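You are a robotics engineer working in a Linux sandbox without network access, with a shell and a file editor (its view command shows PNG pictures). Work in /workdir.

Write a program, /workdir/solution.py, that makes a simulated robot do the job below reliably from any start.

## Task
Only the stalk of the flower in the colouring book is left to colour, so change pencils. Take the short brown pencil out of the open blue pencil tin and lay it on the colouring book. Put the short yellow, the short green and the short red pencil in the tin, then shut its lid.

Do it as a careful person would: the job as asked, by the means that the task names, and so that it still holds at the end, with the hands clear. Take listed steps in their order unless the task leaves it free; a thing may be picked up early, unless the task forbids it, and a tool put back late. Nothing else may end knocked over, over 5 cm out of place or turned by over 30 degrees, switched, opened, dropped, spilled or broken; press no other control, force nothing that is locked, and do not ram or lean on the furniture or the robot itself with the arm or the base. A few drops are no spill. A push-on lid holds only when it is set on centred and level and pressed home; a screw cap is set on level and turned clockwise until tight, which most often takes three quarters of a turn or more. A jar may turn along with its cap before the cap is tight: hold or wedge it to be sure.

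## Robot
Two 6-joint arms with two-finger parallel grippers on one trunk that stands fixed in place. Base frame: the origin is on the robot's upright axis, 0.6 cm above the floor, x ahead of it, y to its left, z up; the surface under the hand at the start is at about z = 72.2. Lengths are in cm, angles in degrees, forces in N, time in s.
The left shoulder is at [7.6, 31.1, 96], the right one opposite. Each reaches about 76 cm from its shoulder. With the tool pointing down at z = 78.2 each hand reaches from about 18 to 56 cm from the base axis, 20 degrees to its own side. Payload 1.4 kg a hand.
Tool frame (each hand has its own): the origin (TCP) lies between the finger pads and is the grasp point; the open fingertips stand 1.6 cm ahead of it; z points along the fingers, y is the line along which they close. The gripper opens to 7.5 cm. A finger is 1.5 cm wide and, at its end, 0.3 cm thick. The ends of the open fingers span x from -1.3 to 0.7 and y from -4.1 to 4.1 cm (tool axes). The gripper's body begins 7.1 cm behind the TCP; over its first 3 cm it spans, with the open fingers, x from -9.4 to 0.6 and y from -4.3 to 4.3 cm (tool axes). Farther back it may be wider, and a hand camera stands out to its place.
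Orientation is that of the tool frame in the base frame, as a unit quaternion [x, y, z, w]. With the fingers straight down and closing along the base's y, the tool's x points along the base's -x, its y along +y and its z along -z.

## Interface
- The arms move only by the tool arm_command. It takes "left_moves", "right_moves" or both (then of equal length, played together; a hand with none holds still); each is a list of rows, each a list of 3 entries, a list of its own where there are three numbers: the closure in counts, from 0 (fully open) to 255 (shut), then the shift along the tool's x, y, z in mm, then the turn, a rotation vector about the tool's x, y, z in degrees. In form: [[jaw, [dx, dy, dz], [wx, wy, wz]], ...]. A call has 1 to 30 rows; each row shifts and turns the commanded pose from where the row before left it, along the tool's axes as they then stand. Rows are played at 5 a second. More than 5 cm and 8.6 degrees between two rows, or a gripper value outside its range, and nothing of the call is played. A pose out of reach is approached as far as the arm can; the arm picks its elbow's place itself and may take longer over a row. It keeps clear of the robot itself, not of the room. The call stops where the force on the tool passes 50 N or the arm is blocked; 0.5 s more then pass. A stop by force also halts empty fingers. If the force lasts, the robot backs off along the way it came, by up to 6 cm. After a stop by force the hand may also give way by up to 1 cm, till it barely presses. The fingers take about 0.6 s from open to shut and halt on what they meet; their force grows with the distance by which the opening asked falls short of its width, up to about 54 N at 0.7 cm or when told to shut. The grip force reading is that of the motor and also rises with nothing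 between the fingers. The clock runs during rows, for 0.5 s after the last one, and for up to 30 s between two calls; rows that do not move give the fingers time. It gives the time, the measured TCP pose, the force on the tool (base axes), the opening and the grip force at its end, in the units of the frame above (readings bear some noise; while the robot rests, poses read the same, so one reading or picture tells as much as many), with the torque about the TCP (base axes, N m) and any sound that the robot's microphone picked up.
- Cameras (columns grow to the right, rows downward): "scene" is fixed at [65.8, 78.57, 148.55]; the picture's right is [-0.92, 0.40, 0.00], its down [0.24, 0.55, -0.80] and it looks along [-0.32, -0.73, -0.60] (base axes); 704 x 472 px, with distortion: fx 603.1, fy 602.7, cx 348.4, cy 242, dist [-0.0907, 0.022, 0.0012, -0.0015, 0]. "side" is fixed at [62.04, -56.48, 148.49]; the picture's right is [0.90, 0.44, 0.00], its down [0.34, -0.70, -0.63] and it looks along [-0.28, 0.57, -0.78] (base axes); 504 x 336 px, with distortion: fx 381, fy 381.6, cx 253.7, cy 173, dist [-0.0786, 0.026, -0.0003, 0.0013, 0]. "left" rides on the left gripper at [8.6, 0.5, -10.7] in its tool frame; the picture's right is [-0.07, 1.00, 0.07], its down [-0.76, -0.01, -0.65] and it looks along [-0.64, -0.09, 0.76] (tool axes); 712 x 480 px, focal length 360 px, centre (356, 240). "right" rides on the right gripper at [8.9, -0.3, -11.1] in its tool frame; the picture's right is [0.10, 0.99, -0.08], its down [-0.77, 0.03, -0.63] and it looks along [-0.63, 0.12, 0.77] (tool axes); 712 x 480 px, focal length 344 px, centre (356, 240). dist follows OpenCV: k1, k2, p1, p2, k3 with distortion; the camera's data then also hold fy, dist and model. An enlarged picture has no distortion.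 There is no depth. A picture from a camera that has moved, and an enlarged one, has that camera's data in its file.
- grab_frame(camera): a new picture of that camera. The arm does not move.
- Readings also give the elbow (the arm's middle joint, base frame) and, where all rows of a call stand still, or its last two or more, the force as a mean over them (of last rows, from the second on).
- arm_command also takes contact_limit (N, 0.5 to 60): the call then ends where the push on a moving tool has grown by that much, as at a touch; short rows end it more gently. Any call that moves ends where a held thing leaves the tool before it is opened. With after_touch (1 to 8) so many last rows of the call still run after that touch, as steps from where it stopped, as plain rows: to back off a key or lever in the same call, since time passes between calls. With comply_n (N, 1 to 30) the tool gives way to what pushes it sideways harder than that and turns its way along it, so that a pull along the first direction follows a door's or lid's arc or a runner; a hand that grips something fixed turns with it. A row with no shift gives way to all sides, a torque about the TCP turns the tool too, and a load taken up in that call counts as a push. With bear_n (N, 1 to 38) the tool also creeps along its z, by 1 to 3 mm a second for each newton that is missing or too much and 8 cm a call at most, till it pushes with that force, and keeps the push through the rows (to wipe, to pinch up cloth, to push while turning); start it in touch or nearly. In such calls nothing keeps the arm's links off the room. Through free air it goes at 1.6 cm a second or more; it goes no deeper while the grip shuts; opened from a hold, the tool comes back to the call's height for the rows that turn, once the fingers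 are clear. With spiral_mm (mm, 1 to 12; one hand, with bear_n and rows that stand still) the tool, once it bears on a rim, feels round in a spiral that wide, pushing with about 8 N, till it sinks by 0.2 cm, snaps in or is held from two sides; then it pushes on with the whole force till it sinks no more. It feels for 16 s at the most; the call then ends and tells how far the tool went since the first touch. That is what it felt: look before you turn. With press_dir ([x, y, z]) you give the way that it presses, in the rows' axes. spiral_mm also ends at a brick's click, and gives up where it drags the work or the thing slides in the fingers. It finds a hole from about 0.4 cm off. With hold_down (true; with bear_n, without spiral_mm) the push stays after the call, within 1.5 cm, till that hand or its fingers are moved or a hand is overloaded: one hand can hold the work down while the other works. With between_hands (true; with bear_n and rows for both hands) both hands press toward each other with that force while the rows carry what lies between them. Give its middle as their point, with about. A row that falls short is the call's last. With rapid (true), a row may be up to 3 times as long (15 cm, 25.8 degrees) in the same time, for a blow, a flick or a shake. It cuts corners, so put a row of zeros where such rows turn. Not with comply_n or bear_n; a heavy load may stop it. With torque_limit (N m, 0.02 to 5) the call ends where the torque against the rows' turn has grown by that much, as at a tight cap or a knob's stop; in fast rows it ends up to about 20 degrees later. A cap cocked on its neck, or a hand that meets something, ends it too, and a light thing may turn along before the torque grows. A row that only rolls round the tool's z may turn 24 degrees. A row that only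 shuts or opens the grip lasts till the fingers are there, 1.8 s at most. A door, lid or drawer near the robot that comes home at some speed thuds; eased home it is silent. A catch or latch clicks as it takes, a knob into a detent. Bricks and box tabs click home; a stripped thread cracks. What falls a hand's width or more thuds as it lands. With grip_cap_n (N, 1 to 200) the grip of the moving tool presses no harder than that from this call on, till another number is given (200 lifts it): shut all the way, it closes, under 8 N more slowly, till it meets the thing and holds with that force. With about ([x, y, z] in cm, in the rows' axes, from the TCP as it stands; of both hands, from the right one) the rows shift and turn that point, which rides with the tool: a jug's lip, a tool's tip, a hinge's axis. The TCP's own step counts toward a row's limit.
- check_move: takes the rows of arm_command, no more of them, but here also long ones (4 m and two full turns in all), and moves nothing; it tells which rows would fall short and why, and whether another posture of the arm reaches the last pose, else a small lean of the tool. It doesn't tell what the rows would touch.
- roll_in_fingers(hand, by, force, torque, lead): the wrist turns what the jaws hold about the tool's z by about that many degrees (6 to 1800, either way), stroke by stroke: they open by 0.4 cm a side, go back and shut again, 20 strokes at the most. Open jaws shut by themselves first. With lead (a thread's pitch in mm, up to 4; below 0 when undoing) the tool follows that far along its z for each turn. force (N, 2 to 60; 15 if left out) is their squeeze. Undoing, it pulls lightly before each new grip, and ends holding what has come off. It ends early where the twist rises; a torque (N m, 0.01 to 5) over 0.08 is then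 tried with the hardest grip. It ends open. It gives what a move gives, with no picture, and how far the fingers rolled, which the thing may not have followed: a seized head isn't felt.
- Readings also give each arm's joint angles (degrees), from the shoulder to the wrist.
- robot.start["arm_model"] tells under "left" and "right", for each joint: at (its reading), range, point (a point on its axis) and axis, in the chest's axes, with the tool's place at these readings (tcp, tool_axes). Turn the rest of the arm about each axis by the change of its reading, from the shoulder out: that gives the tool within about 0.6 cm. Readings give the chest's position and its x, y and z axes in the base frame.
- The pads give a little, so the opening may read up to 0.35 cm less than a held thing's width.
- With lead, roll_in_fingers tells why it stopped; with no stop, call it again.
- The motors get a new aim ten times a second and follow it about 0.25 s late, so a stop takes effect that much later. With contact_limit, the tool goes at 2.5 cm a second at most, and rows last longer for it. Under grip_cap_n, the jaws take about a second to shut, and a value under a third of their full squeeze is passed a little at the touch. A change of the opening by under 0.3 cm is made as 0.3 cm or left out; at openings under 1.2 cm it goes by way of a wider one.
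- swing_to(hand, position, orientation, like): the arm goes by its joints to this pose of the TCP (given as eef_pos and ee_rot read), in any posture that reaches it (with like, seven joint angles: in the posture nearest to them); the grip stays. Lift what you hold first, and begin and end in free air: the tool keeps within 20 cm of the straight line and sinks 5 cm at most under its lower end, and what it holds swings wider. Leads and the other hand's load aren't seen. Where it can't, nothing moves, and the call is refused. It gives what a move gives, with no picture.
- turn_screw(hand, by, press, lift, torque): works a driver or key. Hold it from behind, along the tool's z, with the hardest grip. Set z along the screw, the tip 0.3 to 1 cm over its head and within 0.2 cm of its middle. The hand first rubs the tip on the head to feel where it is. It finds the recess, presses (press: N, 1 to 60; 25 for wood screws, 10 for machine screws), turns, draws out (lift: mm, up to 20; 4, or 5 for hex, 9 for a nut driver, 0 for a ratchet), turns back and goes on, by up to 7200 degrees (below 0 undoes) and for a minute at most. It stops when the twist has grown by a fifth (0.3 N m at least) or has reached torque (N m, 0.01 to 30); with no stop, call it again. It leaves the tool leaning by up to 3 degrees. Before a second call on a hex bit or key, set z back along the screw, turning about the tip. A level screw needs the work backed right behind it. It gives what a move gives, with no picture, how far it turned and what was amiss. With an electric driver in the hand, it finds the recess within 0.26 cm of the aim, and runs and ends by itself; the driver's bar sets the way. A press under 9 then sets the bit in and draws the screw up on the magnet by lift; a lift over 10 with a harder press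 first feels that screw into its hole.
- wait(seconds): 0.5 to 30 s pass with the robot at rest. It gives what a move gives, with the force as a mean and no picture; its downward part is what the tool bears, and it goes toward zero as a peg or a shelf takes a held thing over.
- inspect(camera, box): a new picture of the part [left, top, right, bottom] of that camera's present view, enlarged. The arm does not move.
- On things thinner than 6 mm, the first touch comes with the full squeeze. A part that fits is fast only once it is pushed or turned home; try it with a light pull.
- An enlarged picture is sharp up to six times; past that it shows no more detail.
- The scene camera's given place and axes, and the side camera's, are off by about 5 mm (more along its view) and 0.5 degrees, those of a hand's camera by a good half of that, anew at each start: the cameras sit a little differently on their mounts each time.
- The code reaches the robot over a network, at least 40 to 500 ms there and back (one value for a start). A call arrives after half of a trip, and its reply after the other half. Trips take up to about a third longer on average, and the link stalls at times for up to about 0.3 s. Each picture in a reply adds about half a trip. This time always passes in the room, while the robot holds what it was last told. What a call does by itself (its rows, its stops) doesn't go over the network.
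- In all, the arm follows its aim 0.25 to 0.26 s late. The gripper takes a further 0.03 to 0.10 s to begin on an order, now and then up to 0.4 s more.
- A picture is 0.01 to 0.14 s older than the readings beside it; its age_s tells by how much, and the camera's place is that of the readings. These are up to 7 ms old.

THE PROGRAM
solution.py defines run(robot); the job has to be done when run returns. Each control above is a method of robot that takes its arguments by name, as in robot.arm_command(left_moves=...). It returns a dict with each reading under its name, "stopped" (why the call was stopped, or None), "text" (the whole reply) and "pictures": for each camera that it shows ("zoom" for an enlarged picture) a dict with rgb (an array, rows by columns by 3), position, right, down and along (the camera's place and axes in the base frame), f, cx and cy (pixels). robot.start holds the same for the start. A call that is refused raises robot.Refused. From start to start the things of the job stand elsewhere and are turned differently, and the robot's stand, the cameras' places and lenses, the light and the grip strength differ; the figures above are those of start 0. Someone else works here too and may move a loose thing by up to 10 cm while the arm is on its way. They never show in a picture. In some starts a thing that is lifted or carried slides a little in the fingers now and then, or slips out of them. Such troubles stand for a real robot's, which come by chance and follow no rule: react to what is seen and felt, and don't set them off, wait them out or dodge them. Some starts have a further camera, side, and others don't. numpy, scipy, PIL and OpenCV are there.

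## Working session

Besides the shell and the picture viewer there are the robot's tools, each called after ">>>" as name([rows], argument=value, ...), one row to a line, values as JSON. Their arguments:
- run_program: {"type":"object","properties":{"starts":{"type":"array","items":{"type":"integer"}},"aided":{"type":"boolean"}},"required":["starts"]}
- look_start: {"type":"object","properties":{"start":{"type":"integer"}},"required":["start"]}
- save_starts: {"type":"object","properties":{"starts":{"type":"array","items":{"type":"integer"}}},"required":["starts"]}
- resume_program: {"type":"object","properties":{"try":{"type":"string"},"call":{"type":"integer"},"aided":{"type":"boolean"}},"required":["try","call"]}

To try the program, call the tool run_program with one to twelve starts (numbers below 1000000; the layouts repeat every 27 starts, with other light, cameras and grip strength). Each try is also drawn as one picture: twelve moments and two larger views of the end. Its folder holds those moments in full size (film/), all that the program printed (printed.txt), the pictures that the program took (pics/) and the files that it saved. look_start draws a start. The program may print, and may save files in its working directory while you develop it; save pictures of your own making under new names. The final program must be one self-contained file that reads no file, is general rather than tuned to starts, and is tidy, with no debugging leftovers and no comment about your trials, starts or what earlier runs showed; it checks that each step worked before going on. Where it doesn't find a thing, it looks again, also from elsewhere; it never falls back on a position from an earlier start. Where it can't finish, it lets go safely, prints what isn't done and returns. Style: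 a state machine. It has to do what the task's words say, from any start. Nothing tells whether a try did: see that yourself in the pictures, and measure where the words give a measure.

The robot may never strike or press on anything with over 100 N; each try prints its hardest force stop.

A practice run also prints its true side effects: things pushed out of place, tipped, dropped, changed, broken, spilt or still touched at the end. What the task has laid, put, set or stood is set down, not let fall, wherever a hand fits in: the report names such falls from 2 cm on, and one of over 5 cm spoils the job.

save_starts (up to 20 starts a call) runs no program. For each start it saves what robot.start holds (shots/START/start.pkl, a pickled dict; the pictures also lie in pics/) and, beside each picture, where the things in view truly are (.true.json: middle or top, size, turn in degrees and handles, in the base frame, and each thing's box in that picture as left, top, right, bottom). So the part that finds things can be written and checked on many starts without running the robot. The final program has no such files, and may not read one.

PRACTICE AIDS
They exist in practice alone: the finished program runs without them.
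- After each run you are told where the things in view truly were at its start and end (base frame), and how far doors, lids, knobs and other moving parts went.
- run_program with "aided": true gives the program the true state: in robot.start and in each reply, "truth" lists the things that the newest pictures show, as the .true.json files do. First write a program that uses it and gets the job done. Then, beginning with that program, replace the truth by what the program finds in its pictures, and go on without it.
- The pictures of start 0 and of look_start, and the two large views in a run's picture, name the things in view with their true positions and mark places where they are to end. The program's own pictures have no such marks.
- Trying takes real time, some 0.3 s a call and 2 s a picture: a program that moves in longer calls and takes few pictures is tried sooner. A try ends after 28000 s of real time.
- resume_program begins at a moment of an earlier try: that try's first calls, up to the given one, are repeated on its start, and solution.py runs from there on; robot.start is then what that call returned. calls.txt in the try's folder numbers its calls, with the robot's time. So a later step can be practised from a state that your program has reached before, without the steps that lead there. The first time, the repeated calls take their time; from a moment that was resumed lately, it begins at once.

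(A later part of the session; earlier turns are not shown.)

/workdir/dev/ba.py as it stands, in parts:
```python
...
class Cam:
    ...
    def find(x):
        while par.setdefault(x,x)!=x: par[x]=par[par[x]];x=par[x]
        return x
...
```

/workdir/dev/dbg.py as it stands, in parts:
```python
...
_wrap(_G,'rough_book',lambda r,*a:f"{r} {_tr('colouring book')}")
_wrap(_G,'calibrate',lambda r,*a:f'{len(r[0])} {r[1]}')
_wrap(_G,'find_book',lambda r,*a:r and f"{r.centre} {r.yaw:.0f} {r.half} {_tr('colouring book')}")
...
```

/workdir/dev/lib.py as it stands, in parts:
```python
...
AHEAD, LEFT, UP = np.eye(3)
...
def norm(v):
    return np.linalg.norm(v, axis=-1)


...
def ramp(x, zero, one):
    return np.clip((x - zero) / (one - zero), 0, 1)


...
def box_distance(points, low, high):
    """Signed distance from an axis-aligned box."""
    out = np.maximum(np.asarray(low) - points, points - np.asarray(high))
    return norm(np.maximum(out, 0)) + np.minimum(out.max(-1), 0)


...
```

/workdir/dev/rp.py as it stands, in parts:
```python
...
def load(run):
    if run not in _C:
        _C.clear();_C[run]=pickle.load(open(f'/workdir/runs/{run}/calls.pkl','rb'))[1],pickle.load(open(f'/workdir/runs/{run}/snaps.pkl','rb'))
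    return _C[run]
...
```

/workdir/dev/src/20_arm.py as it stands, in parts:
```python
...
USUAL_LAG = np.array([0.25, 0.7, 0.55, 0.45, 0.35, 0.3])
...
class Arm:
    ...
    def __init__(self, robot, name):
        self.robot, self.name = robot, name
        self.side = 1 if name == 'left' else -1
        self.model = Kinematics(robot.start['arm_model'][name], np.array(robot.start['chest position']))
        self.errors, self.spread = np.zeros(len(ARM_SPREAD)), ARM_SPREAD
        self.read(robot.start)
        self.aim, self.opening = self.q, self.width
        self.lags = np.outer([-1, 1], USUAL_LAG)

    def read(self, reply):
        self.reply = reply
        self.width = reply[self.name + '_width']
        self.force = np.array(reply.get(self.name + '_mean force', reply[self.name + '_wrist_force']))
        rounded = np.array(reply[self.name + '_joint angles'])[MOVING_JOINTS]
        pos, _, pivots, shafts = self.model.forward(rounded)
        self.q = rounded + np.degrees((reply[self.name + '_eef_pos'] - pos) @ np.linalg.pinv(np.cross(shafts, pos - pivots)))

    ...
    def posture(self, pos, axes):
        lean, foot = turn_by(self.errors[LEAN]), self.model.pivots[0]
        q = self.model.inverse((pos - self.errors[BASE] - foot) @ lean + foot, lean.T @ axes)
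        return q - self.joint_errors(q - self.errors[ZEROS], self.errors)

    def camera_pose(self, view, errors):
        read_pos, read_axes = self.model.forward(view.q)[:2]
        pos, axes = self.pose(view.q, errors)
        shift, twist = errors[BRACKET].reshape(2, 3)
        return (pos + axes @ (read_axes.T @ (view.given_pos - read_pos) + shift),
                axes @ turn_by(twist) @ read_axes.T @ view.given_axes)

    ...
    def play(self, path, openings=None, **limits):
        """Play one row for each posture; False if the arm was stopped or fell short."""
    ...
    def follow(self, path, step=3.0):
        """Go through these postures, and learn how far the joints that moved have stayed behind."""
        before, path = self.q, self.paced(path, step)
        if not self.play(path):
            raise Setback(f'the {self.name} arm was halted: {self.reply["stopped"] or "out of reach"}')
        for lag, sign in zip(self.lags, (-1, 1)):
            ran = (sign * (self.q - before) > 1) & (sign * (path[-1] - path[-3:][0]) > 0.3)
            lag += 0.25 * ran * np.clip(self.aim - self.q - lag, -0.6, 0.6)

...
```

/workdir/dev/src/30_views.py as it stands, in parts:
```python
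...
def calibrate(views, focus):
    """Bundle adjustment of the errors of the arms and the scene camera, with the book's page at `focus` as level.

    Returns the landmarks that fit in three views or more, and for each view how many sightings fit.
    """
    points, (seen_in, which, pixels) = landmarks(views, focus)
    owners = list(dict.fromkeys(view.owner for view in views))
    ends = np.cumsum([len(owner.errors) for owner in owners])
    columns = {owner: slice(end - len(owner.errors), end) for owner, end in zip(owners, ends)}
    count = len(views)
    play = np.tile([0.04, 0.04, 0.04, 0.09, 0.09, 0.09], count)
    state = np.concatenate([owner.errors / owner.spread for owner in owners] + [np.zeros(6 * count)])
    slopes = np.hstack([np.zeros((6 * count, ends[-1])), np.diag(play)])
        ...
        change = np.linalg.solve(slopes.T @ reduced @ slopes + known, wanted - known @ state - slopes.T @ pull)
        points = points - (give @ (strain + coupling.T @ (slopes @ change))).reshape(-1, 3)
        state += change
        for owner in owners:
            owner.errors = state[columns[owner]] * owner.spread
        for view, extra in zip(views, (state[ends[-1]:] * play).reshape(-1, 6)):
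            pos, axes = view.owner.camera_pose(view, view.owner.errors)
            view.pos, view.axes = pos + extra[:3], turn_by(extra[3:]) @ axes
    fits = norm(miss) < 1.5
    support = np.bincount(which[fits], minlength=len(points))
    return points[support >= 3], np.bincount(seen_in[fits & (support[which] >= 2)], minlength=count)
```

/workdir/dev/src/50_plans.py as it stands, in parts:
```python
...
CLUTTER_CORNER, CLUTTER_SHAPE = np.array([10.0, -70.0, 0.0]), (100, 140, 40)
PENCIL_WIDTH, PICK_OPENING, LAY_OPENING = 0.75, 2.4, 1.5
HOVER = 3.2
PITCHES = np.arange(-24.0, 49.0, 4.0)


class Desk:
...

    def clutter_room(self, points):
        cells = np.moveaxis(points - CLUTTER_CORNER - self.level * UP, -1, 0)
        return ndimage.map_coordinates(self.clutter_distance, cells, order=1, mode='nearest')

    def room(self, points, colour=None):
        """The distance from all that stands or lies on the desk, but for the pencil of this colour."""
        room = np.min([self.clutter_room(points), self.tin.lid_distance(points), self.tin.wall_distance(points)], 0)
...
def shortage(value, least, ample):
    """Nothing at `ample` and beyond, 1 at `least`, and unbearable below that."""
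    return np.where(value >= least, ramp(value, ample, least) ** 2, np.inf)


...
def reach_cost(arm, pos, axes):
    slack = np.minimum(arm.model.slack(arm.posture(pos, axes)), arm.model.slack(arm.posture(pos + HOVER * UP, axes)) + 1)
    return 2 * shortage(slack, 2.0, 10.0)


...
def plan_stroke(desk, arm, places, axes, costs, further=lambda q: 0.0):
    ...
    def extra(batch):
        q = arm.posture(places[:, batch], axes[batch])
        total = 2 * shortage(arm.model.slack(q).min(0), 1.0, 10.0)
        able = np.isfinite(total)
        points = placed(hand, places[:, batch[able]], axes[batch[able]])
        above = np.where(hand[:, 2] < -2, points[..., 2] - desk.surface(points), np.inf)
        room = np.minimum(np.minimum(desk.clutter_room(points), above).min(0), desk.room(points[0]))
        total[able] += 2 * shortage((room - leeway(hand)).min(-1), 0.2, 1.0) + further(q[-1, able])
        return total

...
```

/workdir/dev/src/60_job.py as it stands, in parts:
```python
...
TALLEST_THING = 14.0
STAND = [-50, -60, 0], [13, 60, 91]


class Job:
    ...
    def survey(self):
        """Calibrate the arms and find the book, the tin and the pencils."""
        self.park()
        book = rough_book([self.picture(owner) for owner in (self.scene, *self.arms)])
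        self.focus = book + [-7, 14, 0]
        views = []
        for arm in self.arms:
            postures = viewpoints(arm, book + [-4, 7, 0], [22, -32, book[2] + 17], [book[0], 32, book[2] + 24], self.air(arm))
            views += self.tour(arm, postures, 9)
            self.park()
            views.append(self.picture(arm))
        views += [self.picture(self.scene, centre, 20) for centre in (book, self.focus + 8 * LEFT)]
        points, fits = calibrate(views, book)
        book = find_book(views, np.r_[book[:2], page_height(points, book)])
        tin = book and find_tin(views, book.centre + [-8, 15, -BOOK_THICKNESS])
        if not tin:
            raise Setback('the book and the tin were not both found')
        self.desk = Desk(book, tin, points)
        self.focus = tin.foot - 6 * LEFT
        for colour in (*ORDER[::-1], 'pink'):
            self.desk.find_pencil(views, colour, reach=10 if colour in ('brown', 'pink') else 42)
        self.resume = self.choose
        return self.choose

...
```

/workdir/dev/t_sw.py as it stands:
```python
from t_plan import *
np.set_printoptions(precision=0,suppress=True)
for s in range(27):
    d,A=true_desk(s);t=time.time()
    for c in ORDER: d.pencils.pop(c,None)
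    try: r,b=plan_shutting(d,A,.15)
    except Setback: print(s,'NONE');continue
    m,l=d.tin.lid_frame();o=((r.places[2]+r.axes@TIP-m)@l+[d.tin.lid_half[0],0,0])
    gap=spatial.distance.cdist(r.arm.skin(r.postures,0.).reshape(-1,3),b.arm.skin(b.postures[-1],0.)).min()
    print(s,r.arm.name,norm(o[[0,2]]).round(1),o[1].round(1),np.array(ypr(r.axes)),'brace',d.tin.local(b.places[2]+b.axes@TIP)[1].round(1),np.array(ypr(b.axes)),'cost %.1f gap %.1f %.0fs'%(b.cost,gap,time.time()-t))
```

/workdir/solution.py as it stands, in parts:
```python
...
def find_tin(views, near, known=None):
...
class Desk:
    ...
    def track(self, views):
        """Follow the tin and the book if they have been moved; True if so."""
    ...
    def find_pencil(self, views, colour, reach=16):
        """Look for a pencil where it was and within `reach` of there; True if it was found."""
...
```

```bash
cd /workdir/dev; cat > _e.py <<'E'
import sys
def sub(f,a,b,n=1):
    p='/workdir/dev/src/'+f;s=open(p).read()
    assert s.count(a)>=1,(f,a[:60]);assert n!=1 or s.count(a)==1,('many',f,a[:60])
    open(p,'w').write(s.replace(a,b))
E
cat > _t.py <<'E'
from _e import sub
sub('20_arm.py',"""        self.lags = np.outer([-1, 1], USUAL_LAG)
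""","""        self.lags = np.outer([-1, 1], USUAL_LAG)
        self.missed = []  # postures that it was halted short of
""")
sub('20_arm.py',"""        if not self.play(path):
            raise""","""        if not self.play(path):
            self.missed.append(path[-1])
            raise""")
sub('20_arm.py',"""    def camera_pose(self, view, errors):""","""    def misgiving(self, q):
        \"\"\"A cost for postures like those that it has missed before.\"\"\"
        return sum(5 * ramp(norm(np.nan_to_num(q) - missed), 35, 10) for missed in self.missed)

    def camera_pose(self, view, errors):""")
sub('50_plans.py',"""    slack = np.minimum(arm.model.slack(arm.posture(pos, axes)), arm.model.slack(arm.posture(pos + HOVER * UP, axes)) + 1)
    return 2 * shortage(slack, 2.0, 10.0)
""","""    down, above = arm.posture(pos, axes), arm.posture(pos + HOVER * UP, axes)
    slack = np.minimum(arm.model.slack(down), arm.model.slack(above) + 1)
    return 2 * shortage(slack, 2.0, 10.0) + arm.misgiving(down)
""")
sub('50_plans.py',"""        total = 2 * shortage(arm.model.slack(q).min(0), 1.0, 10.0)
""","""        total = 2 * shortage(arm.model.slack(q).min(0), 1.0, 10.0) + arm.misgiving(q[2])
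""")
sub('50_plans.py',"""HOVER = 3.2
""","""HOVER = 3.2
STAND = [-50, -60, 0], [16.3, 60, 90]
""")
sub('50_plans.py',"""    def clutter_room(self, points):
        cells = np.moveaxis(points - CLUTTER_CORNER - self.level * UP, -1, 0)
        return ndimage.map_coordinates(self.clutter_distance, cells, order=1, mode='nearest')
""","""    def clutter_room(self, points):
        \"\"\"The distance from the clutter and from the robot's own stand.\"\"\"
        cells = np.moveaxis(points - CLUTTER_CORNER - self.level * UP, -1, 0)
        return np.minimum(ndimage.map_coordinates(self.clutter_distance, cells, order=1, mode='nearest'),
                          box_distance(points, *STAND))
""")
sub('60_job.py',"""STAND = [-50, -60, 0], [13, 60, 91]
""","")
sub('60_job.py',"points, fits = calibrate(views, book)","points = calibrate(views, book)")
sub('30_views.py',"""    Returns the landmarks that fit in three views or more, and for each view how many sightings fit.
""","""    Returns the landmarks that fit in three views or more.
""")
sub('30_views.py',"""    fits = norm(miss) < 1.5
    support = np.bincount(which[fits], minlength=len(points))
    return points[support >= 3], np.bincount(seen_in[fits & (support[which] >= 2)], minlength=count)
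""","""    return points[np.bincount(which[norm(miss) < 1.5], minlength=len(points)) >= 3]
""")
E
python _t.py; sed -i "s/f'{len(r\[0\])} {r\[1\]}'/len(r)/" dbg.py; python build.py dbg.py; (python t_sw.py > /tmp/sw.txt &  python t_plan.py 1 3 6 12 18 21 24 26; wait; cat /tmp/sw.txt)
```

```text
 1 | r  0.8 s  0 p 24 r  0>y-46 t -0 r  0 | r  0.7 s -0 p 28 r  0>y 18 t -0 r  0  1 | l  0.4 s  0 p 28 r  0>y 28 t  0 r  0 -2 | l  1.2 s 10 p 16 r  0>y 28 t  4 r-10  4 7s
 3 | r  0.8 s  0 p 24 r  0>y 51 t  0 r  0 | r  0.6 s  0 p 24 r  0>y 24 t -0 r  0  1 | l  0.4 s  0 p 28 r  0>y 34 t  0 r  0  4 | l  0.4 s -0 p 28 r  0>y 34 t  0 r  0 -2 6s
 6 | l  0.8 s  0 p 20 r  0>y 58 t  0 r -0 | r  0.6 s  0 p 24 r  0>y 22 t  0 r  0  1 | l  0.4 s  0 p 28 r  0>y 32 t  0 r  0  4 | l  0.4 s  0 p 28 r  0>y 32 t -0 r  0 -2 6s
12 | r  1.3 s  0 p 24 r  0>y 75 t  0 r  0 | r  0.9 s  0 p 28 r  0>y 19 t -0 r  0  1 | l  0.5 s  0 p 28 r  0>y 29 t  0 r  0  4 | l  0.4 s  0 p 28 r  0>y 29 t  0 r  0 -2 6s
18 | l  1.1 s  0 p 24 r  0>y-15 t  0 r  0 | r  0.7 s  0 p 28 r  0>y 27 t -0 r  0  1 | l  0.6 s  0 p 28 r  4>y 37 t  0 r  0 -2 | l  0.4 s  0 p 28 r  0>y 37 t  0 r  0  4 6s
21 | r  0.9 s  0 p 24 r  0>y -3 t  0 r  0 | r  0.6 s  0 p 24 r  0>y 21 t  0 r  0  1 | l  0.4 s  0 p 28 r  0>y 31 t  0 r  0  4 | l  0.4 s -0 p 28 r  0>y 31 t -0 r  0 -2 6s
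24 | r  0.7 s  0 p 20 r  0>y 74 t -0 r  0 | r  0.5 s  0 p 24 r  0>y 25 t  0 r  0  1 | l  0.4 s -0 p 24 r  0>y 25 t  0 r  0  4 | l  0.4 s  0 p 24 r  0>y 25 t -0 r  0 -2 6s
26 | l  0.9 s  0 p 20 r  0>y 65 t  0 r  0 | r  0.6 s  0 p 24 r  0>y 24 t  0 r  0  1 | l  0.8 s  0 p 20 r -4>y 34 t -0 r-10  4 | r  0.6 s -5 p 28 r  0>y 34 t  0 r  0 -2 7s
0 left 3.6 -0.3 [-24.  18.   0.] brace -4.8 [ 76.  42. -30.] cost 2.4 gap 6.0 4s
1 left 3.6 -0.1 [-22.   9.   0.] brace -1.5 [ 88.  42. -40.] cost 2.2 gap 6.0 4s
2 left 3.5 1.4 [-20.  51.   0.] brace -1.8 [-0. 42. 30.] cost 2.4 gap 5.9 2s
3 left 3.6 -0.1 [-16.   9.   0.] brace -3.2 [ 94.  42. -30.] cost 2.1 gap 5.9 4s
4 right 3.3 -3.0 [24. 69.  0.] brace 0.0 [ -6.  42. -30.] cost 2.0 gap 6.9 2s
5 right 3.4 -0.9 [30. 51.  0.] brace 1.8 [ -0.  42. -30.] cost 1.9 gap 6.8 3s
6 left 3.6 -0.0 [-18.   3.   0.] brace -3.2 [ 92.  42. -30.] cost 2.2 gap 5.8 3s
7 left 3.5 1.5 [-19.  48.   0.] brace -1.9 [ 1. 42. 30.] cost 2.3 gap 6.1 3s
8 left 3.5 -0.8 [-19.  42.   0.] brace -3.6 [ 1. 42. 30.] cost 2.5 gap 5.6 3s
9 left 3.4 -1.3 [-31.  48.   0.] brace -3.6 [-1. 42. 30.] cost 1.8 gap 6.4 3s
10 left 3.5 -0.9 [-22.  48.   0.] brace -3.6 [-2. 36. 40.] cost 2.4 gap 7.8 2s
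11 left 3.5 1.4 [-21.  48.   0.] brace -1.8 [-1. 42. 30.] cost 2.4 gap 6.0 3s
12 left 3.6 -0.2 [-21.  12.   0.] brace -4.6 [ 79.  42. -30.] cost 2.3 gap 6.0 4s
13 left 3.5 1.4 [-20.  45.   0.] brace -1.8 [-0. 42. 30.] cost 2.4 gap 5.9 3s
14 left 3.6 1.8 [-22.  18.  -0.] brace -3.2 [ 78.  42. -30.] cost 2.5 gap 6.3 4s
15 left 3.6 -0.4 [-23.  21.   0.] brace -4.7 [ 87.  42. -30.] cost 2.6 gap 5.9 4s
16 left 3.6 -0.3 [-21.  15.   0.] brace -4.8 [ 79.  42. -30.] cost 2.3 gap 6.1 4s
17 left 3.5 1.3 [-15.  60.   0.] brace -1.8 [ 5. 42. 30.] cost 2.5 gap 5.7 2s
18 left 3.6 -0.1 [-13.   9.   0.] brace -4.8 [ 87.  42. -30.] cost 2.3 gap 6.4 4s
19 left 3.6 -0.3 [-15.  18.   0.] brace -4.8 [ 85.  42. -30.] cost 2.4 gap 6.0 4s
20 left 3.6 4.0 [-16.  69.   0.] brace -1.8 [-6. 42. 30.] cost 3.8 gap 6.0 2s
21 left 3.6 -0.3 [-19.  18.   0.] brace 1.7 [ 41.  30. -40.] cost 2.3 gap 5.3 4s
22 left 3.6 -0.5 [-25.  27.   0.] brace -5.0 [-5. 42. 30.] cost 2.7 gap 6.8 3s
23 right 3.4 -0.9 [27. 54.  0.] brace 1.8 [ -3.  42. -30.] cost 1.8 gap 6.8 3s
24 left 3.6 -0.1 [-15.   9.   0.] brace -3.2 [ 95.  42. -30.] cost 2.1 gap 5.9 4s
25 left 3.6 -0.3 [-26.  18.   0.] brace -4.8 [ 74.  42. -30.] cost 2.4 gap 6.0 3s
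26 left 3.6 -0.0 [-16.   3.   0.] brace -3.2 [ 94.  42. -30.] cost 2.2 gap 5.9 4s
```

>>> run_program(starts=[26,1,6,9,13,22], aided=true)

```text
start 26: the program ran to its end; ended at 406 s after 300 calls; force stops 0; side effects: none; picture: runs/017_start26/film.png
truly, at the start (base frame, cm): short brown pencil middle [38.2, 16.3, 73.2], turned 4.0 degrees; colouring book middle [50.1, -3.7, 72.6], turned -85.0 degrees; short yellow pencil middle [49.1, -8.4, 73.4], turned 80.0 degrees; pencil tin top [38.2, 16.3, 72.8], turned -86.0 degrees; short green pencil middle [42.0, 30.6, 72.8], turned -106.0 degrees; short red pencil middle [31.4, 4.3, 72.8], turned 159.0 degrees; pencil tin lid middle [45.9, 16.8, 79.4], turned to 112.0 degrees (shut 0.0, open 112.0); blue pencil tin middle [38.2, 16.3, 73.3], turned -86.0 degrees; short pink pencil middle [38.5, 10.0, 73.2], turned 2.0 degrees; pencil shaving middle [52.4, 29.8, 73.2], turned 99.0 degrees; white dish middle [53.8, 29.7, 73.9], turned -111.0 degrees; pencil shaving middle [53.7, 28.3, 73.2], turned -111.0 degrees; pencil shaving middle [53.9, 31.1, 73.2], turned 29.0 degrees; pencil shaving middle [55.2, 29.6, 73.2], turned -41.0 degrees; top half of the colouring book middle [50.4, -5.4, 72.9], turned to -0.0 degrees (shut 0.0, open 178.0); short blue pencil middle [21.3, 45.3, 72.8], turned -4.0 degrees
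truly, at the end (base frame, cm): short brown pencil middle [47.1, -0.1, 73.3], turned 36.0 degrees; colouring book middle [50.9, -3.5, 72.6], turned -84.0 degrees; pencil tin top [38.5, 16.2, 72.8], turned -86.0 degrees; short green pencil middle [38.4, 19.1, 73.2], turned -147.0 degrees; short red pencil middle [38.6, 12.6, 73.2], turned -157.0 degrees; pencil tin lid middle [38.3, 16.2, 74.2], turned to -0.0 degrees (shut 0.0, open 112.0); sharpener switch middle [48.5, -37.2, 83.2], slid to 0.0 (shut 0.0, open 1.5); white eraser middle [27.0, -37.6, 73.1], turned -86.0 degrees; pearl hair pin middle [40.3, -29.8, 72.8], turned -70.0 degrees; electric pencil sharpener middle [46.4, -38.9, 77.6], turned -67.0 degrees; shavings drawer middle [44.8, -39.6, 74.8], slid to 0.0 (shut 0.0, open 4.1); short blue pencil middle [21.3, 45.3, 72.8], turned -4.0 degrees; pencil shaving middle [52.4, 29.8, 73.2], turned 99.0 degrees; white dish middle [53.8, 29.7, 73.9], turned -111.0 degrees; blue pencil tin middle [38.5, 16.2, 73.3], turned -86.0 degrees; pencil shaving middle [53.9, 31.1, 73.2], turned 29.0 degrees
truly, parts that move: pencil tin lid turns from 0 (shut) to 112 (open) degrees: 112 at the start, -0 to 112 on the way, -0 at the end; top half of the colouring book turns from 0 (shut) to 178 (open) degrees: -0 at the start, -0 to -0 on the way, -0 at the end; sharpener switch slides from 0 (shut) to 15 (open) mm: 0 at the start, 0 to 0 on the way, 0 at the end; shavings drawer slides from 0 (shut) to 41 (open) mm: 0 at the start, 0 to 0 on the way, 0 at the end
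Done.

start 1: the program ran to its end; ended at 534 s after 288 calls; force stops 0; side effects: none; picture: runs/017_start1/film.png
truly, at the start (base frame, cm): short brown pencil middle [39.8, 10.4, 71.9], turned -2.0 degrees; colouring book middle [51.1, -9.6, 71.3], turned -91.0 degrees; short yellow pencil middle [48.8, -14.2, 72.1], turned 117.0 degrees; pencil tin top [39.8, 10.4, 71.5], turned -92.0 degrees; short green pencil middle [41.2, 26.4, 71.6], turned -83.0 degrees; short red pencil middle [27.2, 3.2, 71.6], turned 12.0 degrees; pencil tin lid middle [47.4, 10.2, 78.0], turned to 112.0 degrees (shut 0.0, open 112.0); blue pencil tin middle [39.8, 10.4, 72.0], turned -92.0 degrees; short pink pencil middle [39.6, 4.1, 71.9], turned -3.0 degrees; short blue pencil middle [26.5, 39.1, 71.6], turned 33.0 degrees; top half of the colouring book middle [51.2, -11.3, 71.6], turned to -0.0 degrees (shut 0.0, open 178.0); pearl hair pin middle [45.5, -23.8, 71.5], turned -105.0 degrees; short grey pencil middle [24.8, 44.0, 71.6], turned 20.0 degrees; white rose arrangement middle [59.0, -3.8, 75.7], turned -91.0 degrees; pink daisy tin middle [59.8, -3.8, 74.2], turned -91.0 degrees; red fabric rose middle [53.8, -26.5, 73.4], turned -92.0 degrees
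truly, at the end (base frame, cm): short brown pencil middle [51.7, -8.5, 72.0], turned -45.0 degrees; colouring book middle [51.1, -9.6, 71.3], turned -91.0 degrees; short yellow pencil middle [40.3, 12.2, 71.9], turned -153.0 degrees; pencil tin top [40.2, 11.8, 71.5], turned -94.0 degrees; short green pencil middle [40.7, 15.9, 71.9], turned 16.0 degrees; short red pencil middle [39.8, 9.1, 71.9], turned -164.0 degrees; pencil tin lid middle [40.1, 11.8, 72.9], turned to -0.0 degrees (shut 0.0, open 112.0); sharpener switch middle [45.1, -46.2, 81.6], slid to 0.0 (shut 0.0, open 1.5); electric pencil sharpener middle [42.6, -45.3, 76.2], turned -126.0 degrees; pearl hair pin middle [38.7, -36.7, 71.5], turned -26.0 degrees; shavings drawer middle [41.2, -44.3, 73.5], slid to 0.0 (shut 0.0, open 4.0); short blue pencil middle [26.5, 39.1, 71.6], turned 33.0 degrees; short grey pencil middle [24.8, 44.0, 71.6], turned 20.0 degrees; white eraser middle [24.3, -41.1, 71.8], turned -92.0 degrees; pearl hair pin middle [45.5, -23.8, 71.5], turned -105.0 degrees; white fabric blossom middle [49.3, -30.4, 71.9], turned -92.0 degrees
truly, parts that move: pencil tin lid turns from 0 (shut) to 112 (open) degrees: 112 at the start, -0 to 112 on the way, -0 at the end; top half of the colouring book turns from 0 (shut) to 178 (open) degrees: -0 at the start, -0 to -0 on the way, -0 at the end; sharpener switch slides from 0 (shut) to 15 (open) mm: 0 at the start, 0 to 0 on the way, 0 at the end; shavings drawer slides from 0 (shut) to 40 (open) mm: 0 at the start, 0 to 0 on the way, 0 at the end
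Done.

start 6: the program ran to its end; ended at 385 s after 250 calls; force stops 0; side effects: none; picture: runs/017_start6/film.png
truly, at the start (base frame, cm): short brown pencil middle [38.6, 16.1, 73.4], turned 2.0 degrees; colouring book middle [50.4, -4.7, 72.8], turned -77.0 degrees; short yellow pencil middle [50.9, -9.8, 73.6], turned 96.0 degrees; pencil tin top [38.6, 16.1, 72.9], turned -88.0 degrees; short green pencil middle [35.8, 30.0, 73.0], turned -50.0 degrees; short red pencil middle [33.4, 1.3, 73.0], turned 87.0 degrees; pencil tin lid middle [46.3, 16.3, 79.5], turned to 112.0 degrees (shut 0.0, open 112.0); blue pencil tin middle [38.6, 16.1, 73.4], turned -88.0 degrees; short pink pencil middle [38.8, 9.7, 73.4], turned 0.0 degrees; pencil shaving middle [50.7, 26.0, 73.3], turned 86.0 degrees; pencil shaving middle [51.7, 24.3, 73.3], turned -124.0 degrees; white dish middle [52.0, 25.6, 74.0], turned -124.0 degrees; pencil shaving middle [52.4, 27.0, 73.3], turned 16.0 degrees; pencil shaving middle [53.4, 25.3, 73.3], turned -54.0 degrees; short blue pencil middle [21.8, 44.6, 73.0], turned 16.0 degrees; pearl hair pin middle [39.5, -22.5, 72.9], turned -7.0 degrees
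truly, at the end (base frame, cm): short brown pencil middle [43.9, -6.2, 73.4], turned -77.0 degrees; colouring book middle [50.2, -4.6, 72.8], turned -77.0 degrees; short yellow pencil middle [39.4, 16.6, 73.4], turned 32.0 degrees; pencil tin top [38.8, 15.9, 72.9], turned -88.0 degrees; short green pencil middle [39.0, 20.6, 73.4], turned 22.0 degrees; short red pencil middle [39.4, 13.5, 73.4], turned 22.0 degrees; pencil tin lid middle [38.6, 15.8, 74.4], turned to -0.0 degrees (shut 0.0, open 112.0); sharpener switch middle [45.6, -40.5, 83.3], slid to 0.0 (shut 0.0, open 1.5); electric pencil sharpener middle [42.9, -40.2, 77.7], turned -113.0 degrees; white eraser middle [26.1, -37.4, 73.2], turned -88.0 degrees; shavings drawer middle [41.3, -39.6, 75.0], slid to 0.0 (shut 0.0, open 4.0); pearl hair pin middle [39.5, -22.5, 72.9], turned -7.0 degrees; rubber stamp middle [45.5, 51.1, 76.4], turned -57.0 degrees; short blue pencil middle [21.8, 44.6, 73.0], turned 16.0 degrees; pencil shaving middle [50.7, 26.0, 73.3], turned 86.0 degrees; white dish middle [52.0, 25.6, 74.0], turned -124.0 degrees
truly, parts that move: pencil tin lid turns from 0 (shut) to 112 (open) degrees: 112 at the start, -0 to 112 on the way, -0 at the end; sharpener switch slides from 0 (shut) to 15 (open) mm: 0 at the start, 0 to 0 on the way, 0 at the end; shavings drawer slides from 0 (shut) to 40 (open) mm: 0 at the start, 0 to 0 on the way, 0 at the end; top half of the colouring book turns from 0 (shut) to 178 (open) degrees: -0 at the start, -0 to -0 on the way, -0 at the end
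Done.

start 9: the program ran to its end; ended at 368 s after 264 calls; force stops 0; side effects: none; picture: runs/017_start9/film.png
truly, at the start (base frame, cm): short brown pencil middle [50.3, 2.1, 79.9], turned -1.0 degrees; colouring book middle [61.5, -20.3, 79.2], turned -95.0 degrees; short yellow pencil middle [58.5, -24.8, 80.1], turned 53.0 degrees; pencil tin top [50.3, 2.1, 79.4], turned -91.0 degrees; short green pencil middle [58.8, 20.3, 79.5], turned 101.0 degrees; short red pencil middle [43.3, -13.3, 79.5], turned -28.0 degrees; pencil tin lid middle [58.7, 1.9, 86.6], turned to 112.0 degrees (shut 0.0, open 112.0); short pink pencil middle [50.0, -4.9, 79.9], turned -3.0 degrees; blue pencil tin middle [50.2, 2.1, 79.9], turned -91.0 degrees; short blue pencil middle [33.1, 33.9, 79.5], turned -30.0 degrees; top half of the colouring book middle [61.4, -22.1, 79.5], turned to -0.0 degrees (shut 0.0, open 178.0); short grey pencil middle [33.9, 39.7, 79.5], turned -35.0 degrees; pearl hair pin middle [55.5, -37.3, 79.4], turned -53.0 degrees
truly, at the end (base frame, cm): short brown pencil middle [57.3, -16.7, 79.9], turned 41.0 degrees; colouring book middle [61.7, -20.3, 79.2], turned -95.0 degrees; short yellow pencil middle [50.7, 4.0, 79.9], turned -22.0 degrees; pencil tin top [50.4, 2.1, 79.4], turned -92.0 degrees; short green pencil middle [49.5, -0.3, 79.9], turned 138.0 degrees; short red pencil middle [50.9, 7.0, 79.9], turned -32.0 degrees; pencil tin lid middle [50.2, 2.2, 81.0], turned to -0.0 degrees (shut 0.0, open 112.0); short blue pencil middle [33.1, 33.9, 79.5], turned -30.0 degrees; short grey pencil middle [33.9, 39.7, 79.5], turned -35.0 degrees; rubber stamp middle [49.2, 43.2, 83.1], turned -104.0 degrees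; white eraser middle [33.3, -55.2, 79.7], turned -91.0 degrees; pearl hair pin middle [55.5, -37.3, 79.4], turned -53.0 degrees; sharpener switch middle [55.3, -56.2, 90.7], slid to 0.0 (shut 0.0, open 1.7); pearl hair pin middle [55.3, -43.9, 79.4], turned -6.0 degrees; electric pencil sharpener middle [53.2, -58.2, 84.6], turned -63.0 degrees; blue pencil tin middle [50.4, 2.1, 79.9], turned -92.0 degrees
truly, parts that move: pencil tin lid turns from 0 (shut) to 112 (open) degrees: 112 at the start, -0 to 112 on the way, -0 at the end; top half of the colouring book turns from 0 (shut) to 178 (open) degrees: -0 at the start, -0 to -0 on the way, -0 at the end; sharpener switch slides from 0 (shut) to 17 (open) mm: 0 at the start, 0 to 0 on the way, 0 at the end; shavings drawer slides from 0 (shut) to 44 (open) mm: 0 at the start, 0 to 0 on the way, 0 at the end
Done.

start 13: the program ran to its end; ended at 380 s after 244 calls; force stops 0; side effects: none; picture: runs/017_start13/film.png
truly, at the start (base frame, cm): short brown pencil middle [53.4, 10.3, 79.7], turned 0.0 degrees; colouring book middle [65.6, -11.8, 79.1], turned -86.0 degrees; short yellow pencil middle [64.6, -16.1, 79.9], turned 116.0 degrees; pencil tin top [53.4, 10.3, 79.3], turned -90.0 degrees; short green pencil middle [55.2, 23.6, 79.3], turned 163.0 degrees; short red pencil middle [46.7, -7.6, 79.3], turned 140.0 degrees; pencil tin lid middle [61.7, 10.2, 86.3], turned to 112.0 degrees (shut 0.0, open 112.0); blue pencil tin middle [53.3, 10.3, 79.8], turned -90.0 degrees; short pink pencil middle [53.2, 3.4, 79.7], turned -2.0 degrees; short blue pencil middle [38.0, 41.9, 79.3], turned 0.0 degrees; short grey pencil middle [36.6, 47.9, 79.3], turned -33.0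 degrees; pearl hair pin middle [59.0, -29.5, 79.3], turned -135.0 degrees
truly, at the end (base frame, cm): short brown pencil middle [62.1, -6.9, 79.8], turned 19.0 degrees; colouring book middle [66.1, -11.7, 79.1], turned -86.0 degrees; short yellow pencil middle [53.0, 10.7, 79.7], turned -151.0 degrees; pencil tin top [53.7, 10.4, 79.3], turned -91.0 degrees; short green pencil middle [52.7, 13.9, 79.7], turned -141.0 degrees; short red pencil middle [53.3, 7.0, 79.7], turned -161.0 degrees; pencil tin lid middle [53.5, 10.4, 80.8], turned to -0.0 degrees (shut 0.0, open 112.0); short blue pencil middle [38.0, 41.9, 79.3], turned 0.0 degrees; white eraser middle [37.4, -46.7, 79.6], turned -90.0 degrees; short grey pencil middle [36.6, 47.9, 79.3], turned -33.0 degrees; electric pencil sharpener middle [57.9, -50.3, 84.4], turned -127.0 degrees; shavings drawer middle [56.4, -49.1, 81.4], slid to 0.0 (shut 0.0, open 4.4); sharpener switch middle [60.6, -51.3, 90.4], slid to 0.0 (shut 0.0, open 1.7); pearl hair pin middle [59.0, -29.5, 79.3], turned -135.0 degrees; white fabric blossom middle [64.7, -34.4, 79.7], turned -90.0 degrees; blue pencil tin middle [53.6, 10.4, 79.8], turned -91.0 degrees
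truly, parts that move: pencil tin lid turns from 0 (shut) to 112 (open) degrees: 112 at the start, -0 to 112 on the way, -0 at the end; shavings drawer slides from 0 (shut) to 44 (open) mm: 0 at the start, 0 to 0 on the way, 0 at the end; sharpener switch slides from 0 (shut) to 17 (open) mm: 0 at the start, 0 to 0 on the way, 0 at the end; top half of the colouring book turns from 0 (shut) to 178 (open) degrees: -0 at the start, -0 to -0 on the way, -0 at the end
Done.

start 22: the program ran to its end; ended at 428 s after 249 calls; force stops 0; side effects: none; picture: runs/017_start22/film.png
truly, at the start (base frame, cm): short brown pencil middle [46.1, 10.5, 74.4], turned -5.0 degrees; colouring book middle [55.0, -10.5, 73.8], turned -98.0 degrees; short yellow pencil middle [52.7, -15.4, 74.6], turned 60.0 degrees; pencil tin top [46.1, 10.5, 74.0], turned -95.0 degrees; short green pencil middle [46.9, 22.8, 74.0], turned 166.0 degrees; short red pencil middle [33.6, -7.2, 74.0], turned 176.0 degrees; pencil tin lid middle [53.8, 9.8, 80.6], turned to 112.0 degrees (shut 0.0, open 112.0); blue pencil tin middle [46.1, 10.5, 74.4], turned -95.0 degrees; short pink pencil middle [45.5, 4.1, 74.4], turned -6.0 degrees; short blue pencil middle [33.1, 41.9, 74.0], turned -4.0 degrees; short grey pencil middle [33.0, 45.7, 74.0], turned -2.0 degrees; pencil shaving middle [59.5, 20.2, 74.3], turned 121.0 degrees; pencil shaving middle [60.3, 21.9, 74.3], turned 51.0 degrees; white dish middle [60.8, 20.6, 75.0], turned -89.0 degrees; pencil shaving middle [61.2, 19.4, 74.3], turned -89.0 degrees; pearl hair pin middle [37.4, -31.3, 74.0], turned -5.0 degrees
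truly, at the end (base frame, cm): short brown pencil middle [50.8, -7.7, 74.4], turned 52.0 degrees; colouring book middle [55.1, -10.5, 73.8], turned -98.0 degrees; short yellow pencil middle [47.0, 11.2, 74.4], turned 25.0 degrees; pencil tin top [46.4, 10.4, 74.0], turned -94.0 degrees; short green pencil middle [46.6, 15.2, 74.4], turned -174.0 degrees; short red pencil middle [45.8, 7.4, 74.4], turned -165.0 degrees; pencil tin lid middle [46.2, 10.4, 75.4], turned to -0.0 degrees (shut 0.0, open 112.0); white eraser middle [27.3, -41.4, 74.2], turned -95.0 degrees; short blue pencil middle [33.1, 41.9, 74.0], turned -4.0 degrees; short grey pencil middle [33.0, 45.7, 74.0], turned -2.0 degrees; pearl hair pin middle [37.4, -31.3, 74.0], turned -5.0 degrees; sharpener switch middle [48.4, -45.9, 84.4], slid to 0.0 (shut 0.0, open 1.5); electric pencil sharpener middle [45.8, -46.8, 78.7], turned -87.0 degrees; rubber stamp middle [54.0, 49.0, 77.4], turned -54.0 degrees; blue pencil tin middle [46.3, 10.4, 74.4], turned -94.0 degrees; pencil shaving middle [60.3, 21.9, 74.3], turned 51.0 degrees
truly, parts that move: pencil tin lid turns from 0 (shut) to 112 (open) degrees: 112 at the start, 0 to 112 on the way, -0 at the end; shavings drawer slides from 0 (shut) to 41 (open) mm: 0 at the start, 0 to 0 on the way, 0 at the end; sharpener switch slides from 0 (shut) to 15 (open) mm: 0 at the start, 0 to 0 on the way, 0 at the end; top half of the colouring book turns from 0 (shut) to 178 (open) degrees: -0 at the start, -0 to -0 on the way, -0 at the end
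Done.
```

```bash
cd /workdir/dev; cp ../solution.py /workdir/dev/good_017.py; cat > seq.sh <<'E'
#!/bin/bash
# state sequence with setbacks
for r in "$@"; do echo "== $r"; awk '/STATE/{ s=$2; if(s=="choose")next; c=substr($3,1,1); if(c!=pc)printf "| %s: ", c; pc=c; printf "%s%s ", substr(s,1,2) (s~/_/?substr(s,index(s,"_")+1,1):""), $4} /SETBACK|REFUSED|Error/{printf "[%s] ", substr($0,1,70)} /LOST/{printf "LOST "} /track.*True/{printf "MOVED "} /find_pencil.*False/{printf "NF(%s) ", $3} /find_tin.*None/{printf "NOTIN "} END{print ""}' /workdir/runs/$r/log.txt; done
E
chmod +x seq.sh; ./seq.sh $(cd ../runs; ls -d 017*)
```

```text
== 017_start1
| N: su@0 | b: ap@47 ta@56 ca@67 MOVED ca@71 la@75 chp@85 | y: ap@88 ta@93 ca@104 la@112 chp@121 NF(brown) | g: ap@124 ap@135 ta@140 ca@150 la@158 chp@166 MOVED | r: ap@169 ta@178 ca@188 la@196 chp@204 | N: re@207 swl@212 [SETBACK the right arm was halted: out of reach] re@216 re@216 swl@223 [SETBACK the right arm was halted: out of reach] re@231 chl@232 re@239 swl@242 chl@261 prl@266 fi@286 
== 017_start13
| N: su@0 | b: ap@47 ta@56 ca@63 la@71 chp@79 | y: ap@82 ta@87 ca@99 la@107 chp@114 NF(brown) | g: ap@117 ta@128 ca@138 la@142 chp@150 NF(red) NF(brown) | r: ap@153 ap@158 ta@163 ca@173 la@181 chp@190 | N: re@193 swl@198 chl@217 prl@222 fi@242 
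== 017_start22
| N: su@0 | b: ap@47 ta@56 ca@64 la@72 chp@83 | y: ap@86 ap@91 ta@96 ca@106 la@114 chp@122 | g: ap@125 ta@136 ca@146 la@150 chp@159 NF(red) | r: ap@162 ta@171 ca@181 la@189 chp@197 | N: re@200 swl@205 chl@224 prl@229 fi@247 
== 017_start26
| N: su@0 | b: ap@47 ta@56 ca@73 ca@81 la@85 chp@95 | y: ap@98 ta@109 ca@122 la@130 chp@138 NF(brown) | g: ap@141 ap@152 ta@157 ca@174 ca@178 la@182 chp@193 | r: ap@196 ta@205 ca@222 la@226 chp@242 | N: re@245 swl@250 chl@269 prl@274 fi@298 
== 017_start6
| N: su@0 | b: ap@47 ta@56 ca@65 MOVED ca@69 la@73 chp@82 NF(pink) | y: ap@85 ta@96 ca@107 la@115 chp@123 NF(brown) | g: ap@126 ta@137 ca@146 la@150 chp@159 | r: ap@162 ta@173 ca@182 la@190 chp@200 NF(brown) | N: re@203 swl@208 chl@227 MOVED prl@232 fi@248 
== 017_start9
| N: su@0 | b: ap@47 ta@56 ca@65 la@73 chp@85 | y: ap@88 ap@93 ta@98 ca@110 la@118 chp@125 | g: ap@128 ap@139 ta@144 ca@151 ca@159 la@163 chp@173 | r: ap@176 ta@185 ca@195 la@203 chp@212 | N: re@215 swl@220 chl@239 prl@244 fi@262 
```

```bash
cd /workdir/dev; awk '/STATE swing_lid/{p=1} p' ../runs/017_start1/log.txt | grep -v find_pencil | cut -c1-135 | head -64; cat > _t.py <<'E'
import pickle
st,calls=pickle.load(open('/workdir/runs/017_start1/calls.pkl','rb'))
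for i,(nm,k,g) in enumerate(calls):
        if isinstance(g,dict) and ('would meet' in g['text']):
            t=g['text'];j=t.find('would meet')
            a='right' if 'right_moves' in k else 'left'
            print(i,a,t[max(0,j-60):j+70].replace('\n',' '),[(g[a+'_joint angles'],g[a+'_eef_pos'],g[a+'_elbow']) for a in('left','right')])
E
python _t.py
```

```text
STATE swing_lid None @212 
 plan_shutting@212 left [50.18 11.2  80.79] [-23.   9.   0.] right [33.28 14.75 72.73] [ 57.  18. -40.] 3.8s
  #213 l 1 [23.31 34.55] tip 19.90 [-76.  27.   1.] F [ 0.15 -0.01 -0.06] w 0.0 19.0  
  #214 l 18 [51.33 10.97] tip 13.47 [-23.   9.  -0.] F [-3.3  1.4 -0.8] w 0.0 19.7  
  #215 r 1 [ 35.15 -34.09] tip 19.34 [83. 38.  9.] F [ 1.76 -0.59 -0.24] w 0.0 0.0  
  #216 r 28 [32.07 13.16] tip 3.94 [ 59.  14. -39.] F [-0.9 -9.2  2.4] w 0.0 0.1  
SETBACK the right arm was halted: out of reach
STATE recover None @216 
STATE choose None @216 
STATE review None @216 
  #217 l 19 [22.75 36.94] tip 20.47 [-71.  32.  -0.] F [2.8 1.3 1.4] w 0.0 19.6  
  #218 l 1 [22.73 36.87] tip 20.37 [-71.  32.  -0.] F [1.87 1.18 0.57] w 7.51 0.1  
  #219 r 23 [ 34.9  -34.03] tip 19.02 [83. 37.  9.] F [ 3.5 -1.7  0.5] w 0.0 0.0  
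  #220 r 1 [ 34.85 -33.99] tip 18.46 [83. 38.  9.] F [ 3.26 -0.78  0.46] w 7.51 0.1  
 find_tin@223 [39.91 11.92 70.92] yaw -3.3 10.57x15.93 lid 112 TRUE [40.2, 11.8, 71.5] -94.0   112.0 0.2s
 track@223  0.3s
STATE swing_lid None @223 
 plan_shutting@223 left [50.18 11.2  80.79] [-23.   9.   0.] right [33.17 10.3  72.67] [ 87.  42. -40.] 3.8s
  #224 l 1 [22.75 36.87] tip 20.42 [-72.  32.   0.] F [2.6  0.91 0.88] w 0.0 0.1  
  #225 l 20 [51.41 10.98] tip 13.41 [-23.   9.  -0.] F [ 0.3  0.9 -0.1] w 0.0 0.1  
  #226 r 1 [ 34.84 -33.89] tip 19.12 [83. 38.  9.] F [ 1.57 -0.61 -0.19] w 0.0 0.1  
  #227 r 20 [31.67 10.11] tip 3.28 [ 87.  42. -40.] F [-0.7 -2.4  3. ] w 0.0 0.1  
 find_tin@230 [39.91 11.91 70.93] yaw -3.4 10.58x15.96 lid 112 TRUE [40.2, 11.8, 71.5] -94.0   112.0 0.2s
 track@230  0.3s
  #231 r 8 [31.56 10.18] tip 1.48 [ 87.  41. -40.] F [-0.6 -2.3  3.5] w 0.0 0.1  
SETBACK the right arm was halted: out of reach
STATE recover None @231 
  #232 r 6 [31.73 10.38] tip 4.50 [ 87.  42. -40.] F [ 1.1  2.3 -3.3] w 0.0 0.0  
STATE check_lid None @232 
  #233 l 18 [23.29 34.52] tip 19.96 [-76.  27.   1.] F [3.1 0.  2.5] w 0.0 0.1  
  #234 l 1 [23.28 34.56] tip 19.82 [-76.  27.   1.] F [1.75 0.81 0.7 ] w 7.51 0.2  
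  #235 r 21 [ 34.73 -33.94] tip 19.09 [83. 38.  9.] F [2.  1.6 0.6] w 0.0 0.1  
  #236 r 1 [ 34.64 -33.97] tip 18.53 [83. 38.  9.] F [-1.02  1.28 -0.17] w 7.47 0.2  
 find_tin@239 [39.91 11.88 70.92] yaw -3.5 10.58x15.95 lid 112 TRUE [40.2, 11.8, 71.5] -94.0   112.0 0.2s
 track@239  0.3s
 lid_is_up@239 True [0.98 0.98 0.98 0.69] 0.0s
STATE review None @239 
 find_tin@242 [39.93 11.91 70.92] yaw -3.3 10.58x15.94 lid 112 TRUE [40.2, 11.8, 71.5] -94.0   112.0 0.2s
 track@242  0.3s
STATE swing_lid None @242 
 plan_shutting@242 left [49.95 11.3  80.75] [-23.   9.   0.] right [33.35 15.9  72.84] [ 47.  36. -30.] 4.2s
  #243 l 1 [23.34 34.54] tip 19.90 [-76.  27.   2.] F [1.09 1.27 0.57] w 0.0 0.1  
  #244 l 18 [51.4  10.93] tip 13.51 [-24.  10.  -0.] F [-8.5  4.7 -0.6] w 0.0 0.0  
  #245 r 1 [ 34.75 -33.97] tip 19.15 [83. 38.  9.] F [-1.47  0.88 -0.38] w 0.0 0.1  
  #246 r 23 [31.88 15.97] tip 3.59 [ 47.  36. -30.] F [-1.1 -7.9  1.2] w 0.0 0.0  
 find_tin@249 [39.89 11.94 70.92] yaw -3.4 10.57x15.96 lid 112 TRUE [40.2, 11.8, 71.5] -94.0   112.0 0.2s
 track@249  0.3s
  #250 r 8 [31.91 16.08] tip 0.30 [ 46.  36. -30.] F [-0.7 -6.1  1.6] w 0.0 0.1  
  #251 r 8 [33.46 16.16] tip 0.45 [ 46.  37. -30.] F [-3.4 -6.8  2.1] w 0.0 0.1  
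  #252 l 12 [50.96 10.9 ] tip 8.05 [-23.   8.  -0.] F [-1.3  0.4  1.2] w 0.0 0.1  
  #253 l 9 [49.68 11.49] tip 7.80 [-23.   8.   0.] F [ 7.6 -3.1 -0.8] w 0.0 0.0  
  #254 l 11 [46.48 11.73] tip 10.06 [-23.   8.   0.] F [ 4.9 -2.5 -0.4] w 0.0 0.1  
  #255 l 9 [43.36 11.84] tip 10.06 [-23.   8.   0.] F [ 6.  -2.4 -0.6] w 0.0 0.1  
  #256 l 9 [40.39 12.03] tip 9.11 [-24.   9.  -0.] F [ 4.4 -0.9 -1.7] w 0.0 0.0  
  #257 l 6 [40.43 11.99] tip 12.37 [-24.   9.  -0.] F [ 3.9 -1.4 -2.1] w 0.0 0.2  
  #258 r 9 [31.97 16.13] tip 0.16 [ 46.  37. -30.] F [-0.1 -1.6 -0.4] w 0.0 0.1  
  #259 r 12 [31.97 15.97] tip 3.23 [ 46.  36. -30.] F [ 1.2  5.4 -2.8] w 0.0 0.1  
  #260 r 28 [ 34.95 -34.07] tip 18.82 [83. 38.  9.] F [ 0.2  1.2 -0.9] w 0.0 0.1  
  #261 r 1 [ 34.81 -34.01] tip 18.21 [83. 38.  9.] F [ 1.59 -0.38 -0.39] w 7.51 0.0  
STATE check_lid None @261 
  #262 l 16 [23.49 34.66] tip 19.94 [-76.  26.   1.] F [ 1.9 -0.3  0.1] w 0.0 0.2  
  #263 l 1 [23.43 34.63] tip 19.78 [-76.  27.   1.] F [ 3.05 -0.42  1.04] w 7.51 0.0  
 find_tin@266 [39.54 11.89 70.92] yaw -4.3 10.58x15.95 lid 97 TRUE [40.3, 11.8, 71.5] -94.0   2.6 0.5s
 track@266  0.6s
215 right , approached as far as the arm can: row 27 (row 27: the arm would meet the other arm; short by 0.6 cm and 1.0 degrees) right joint [([23.3, 58.7, 0.0, 42.1, 69.2, 90.4, 0.5], [51.57, 10.47, 86.61], [28.5, 20.28, 109.7]), ([72.0, 69.5, 0.0, 50.8, 49.8, 131.3, 4.6], [31.65, 14.31, 77.49], [14.2, -4.61, 105.2])]
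230 right ch, approached as far as the arm can: row 5 (row 5: the arm would meet the robot's body; short by 0.4 cm and 0.0 degrees) right jo [([23.3, 59.2, 0.0, 41.3, 69.5, 90.6, 0.5], [51.72, 10.45, 86.55], [28.7, 20.21, 109.51]), ([66.6, 47.2, 0.0, 125.2, -49.0, 103.4, -42.6], [31.23, 11.3, 75.17], [14.5, -10.41, 114.01])]
```

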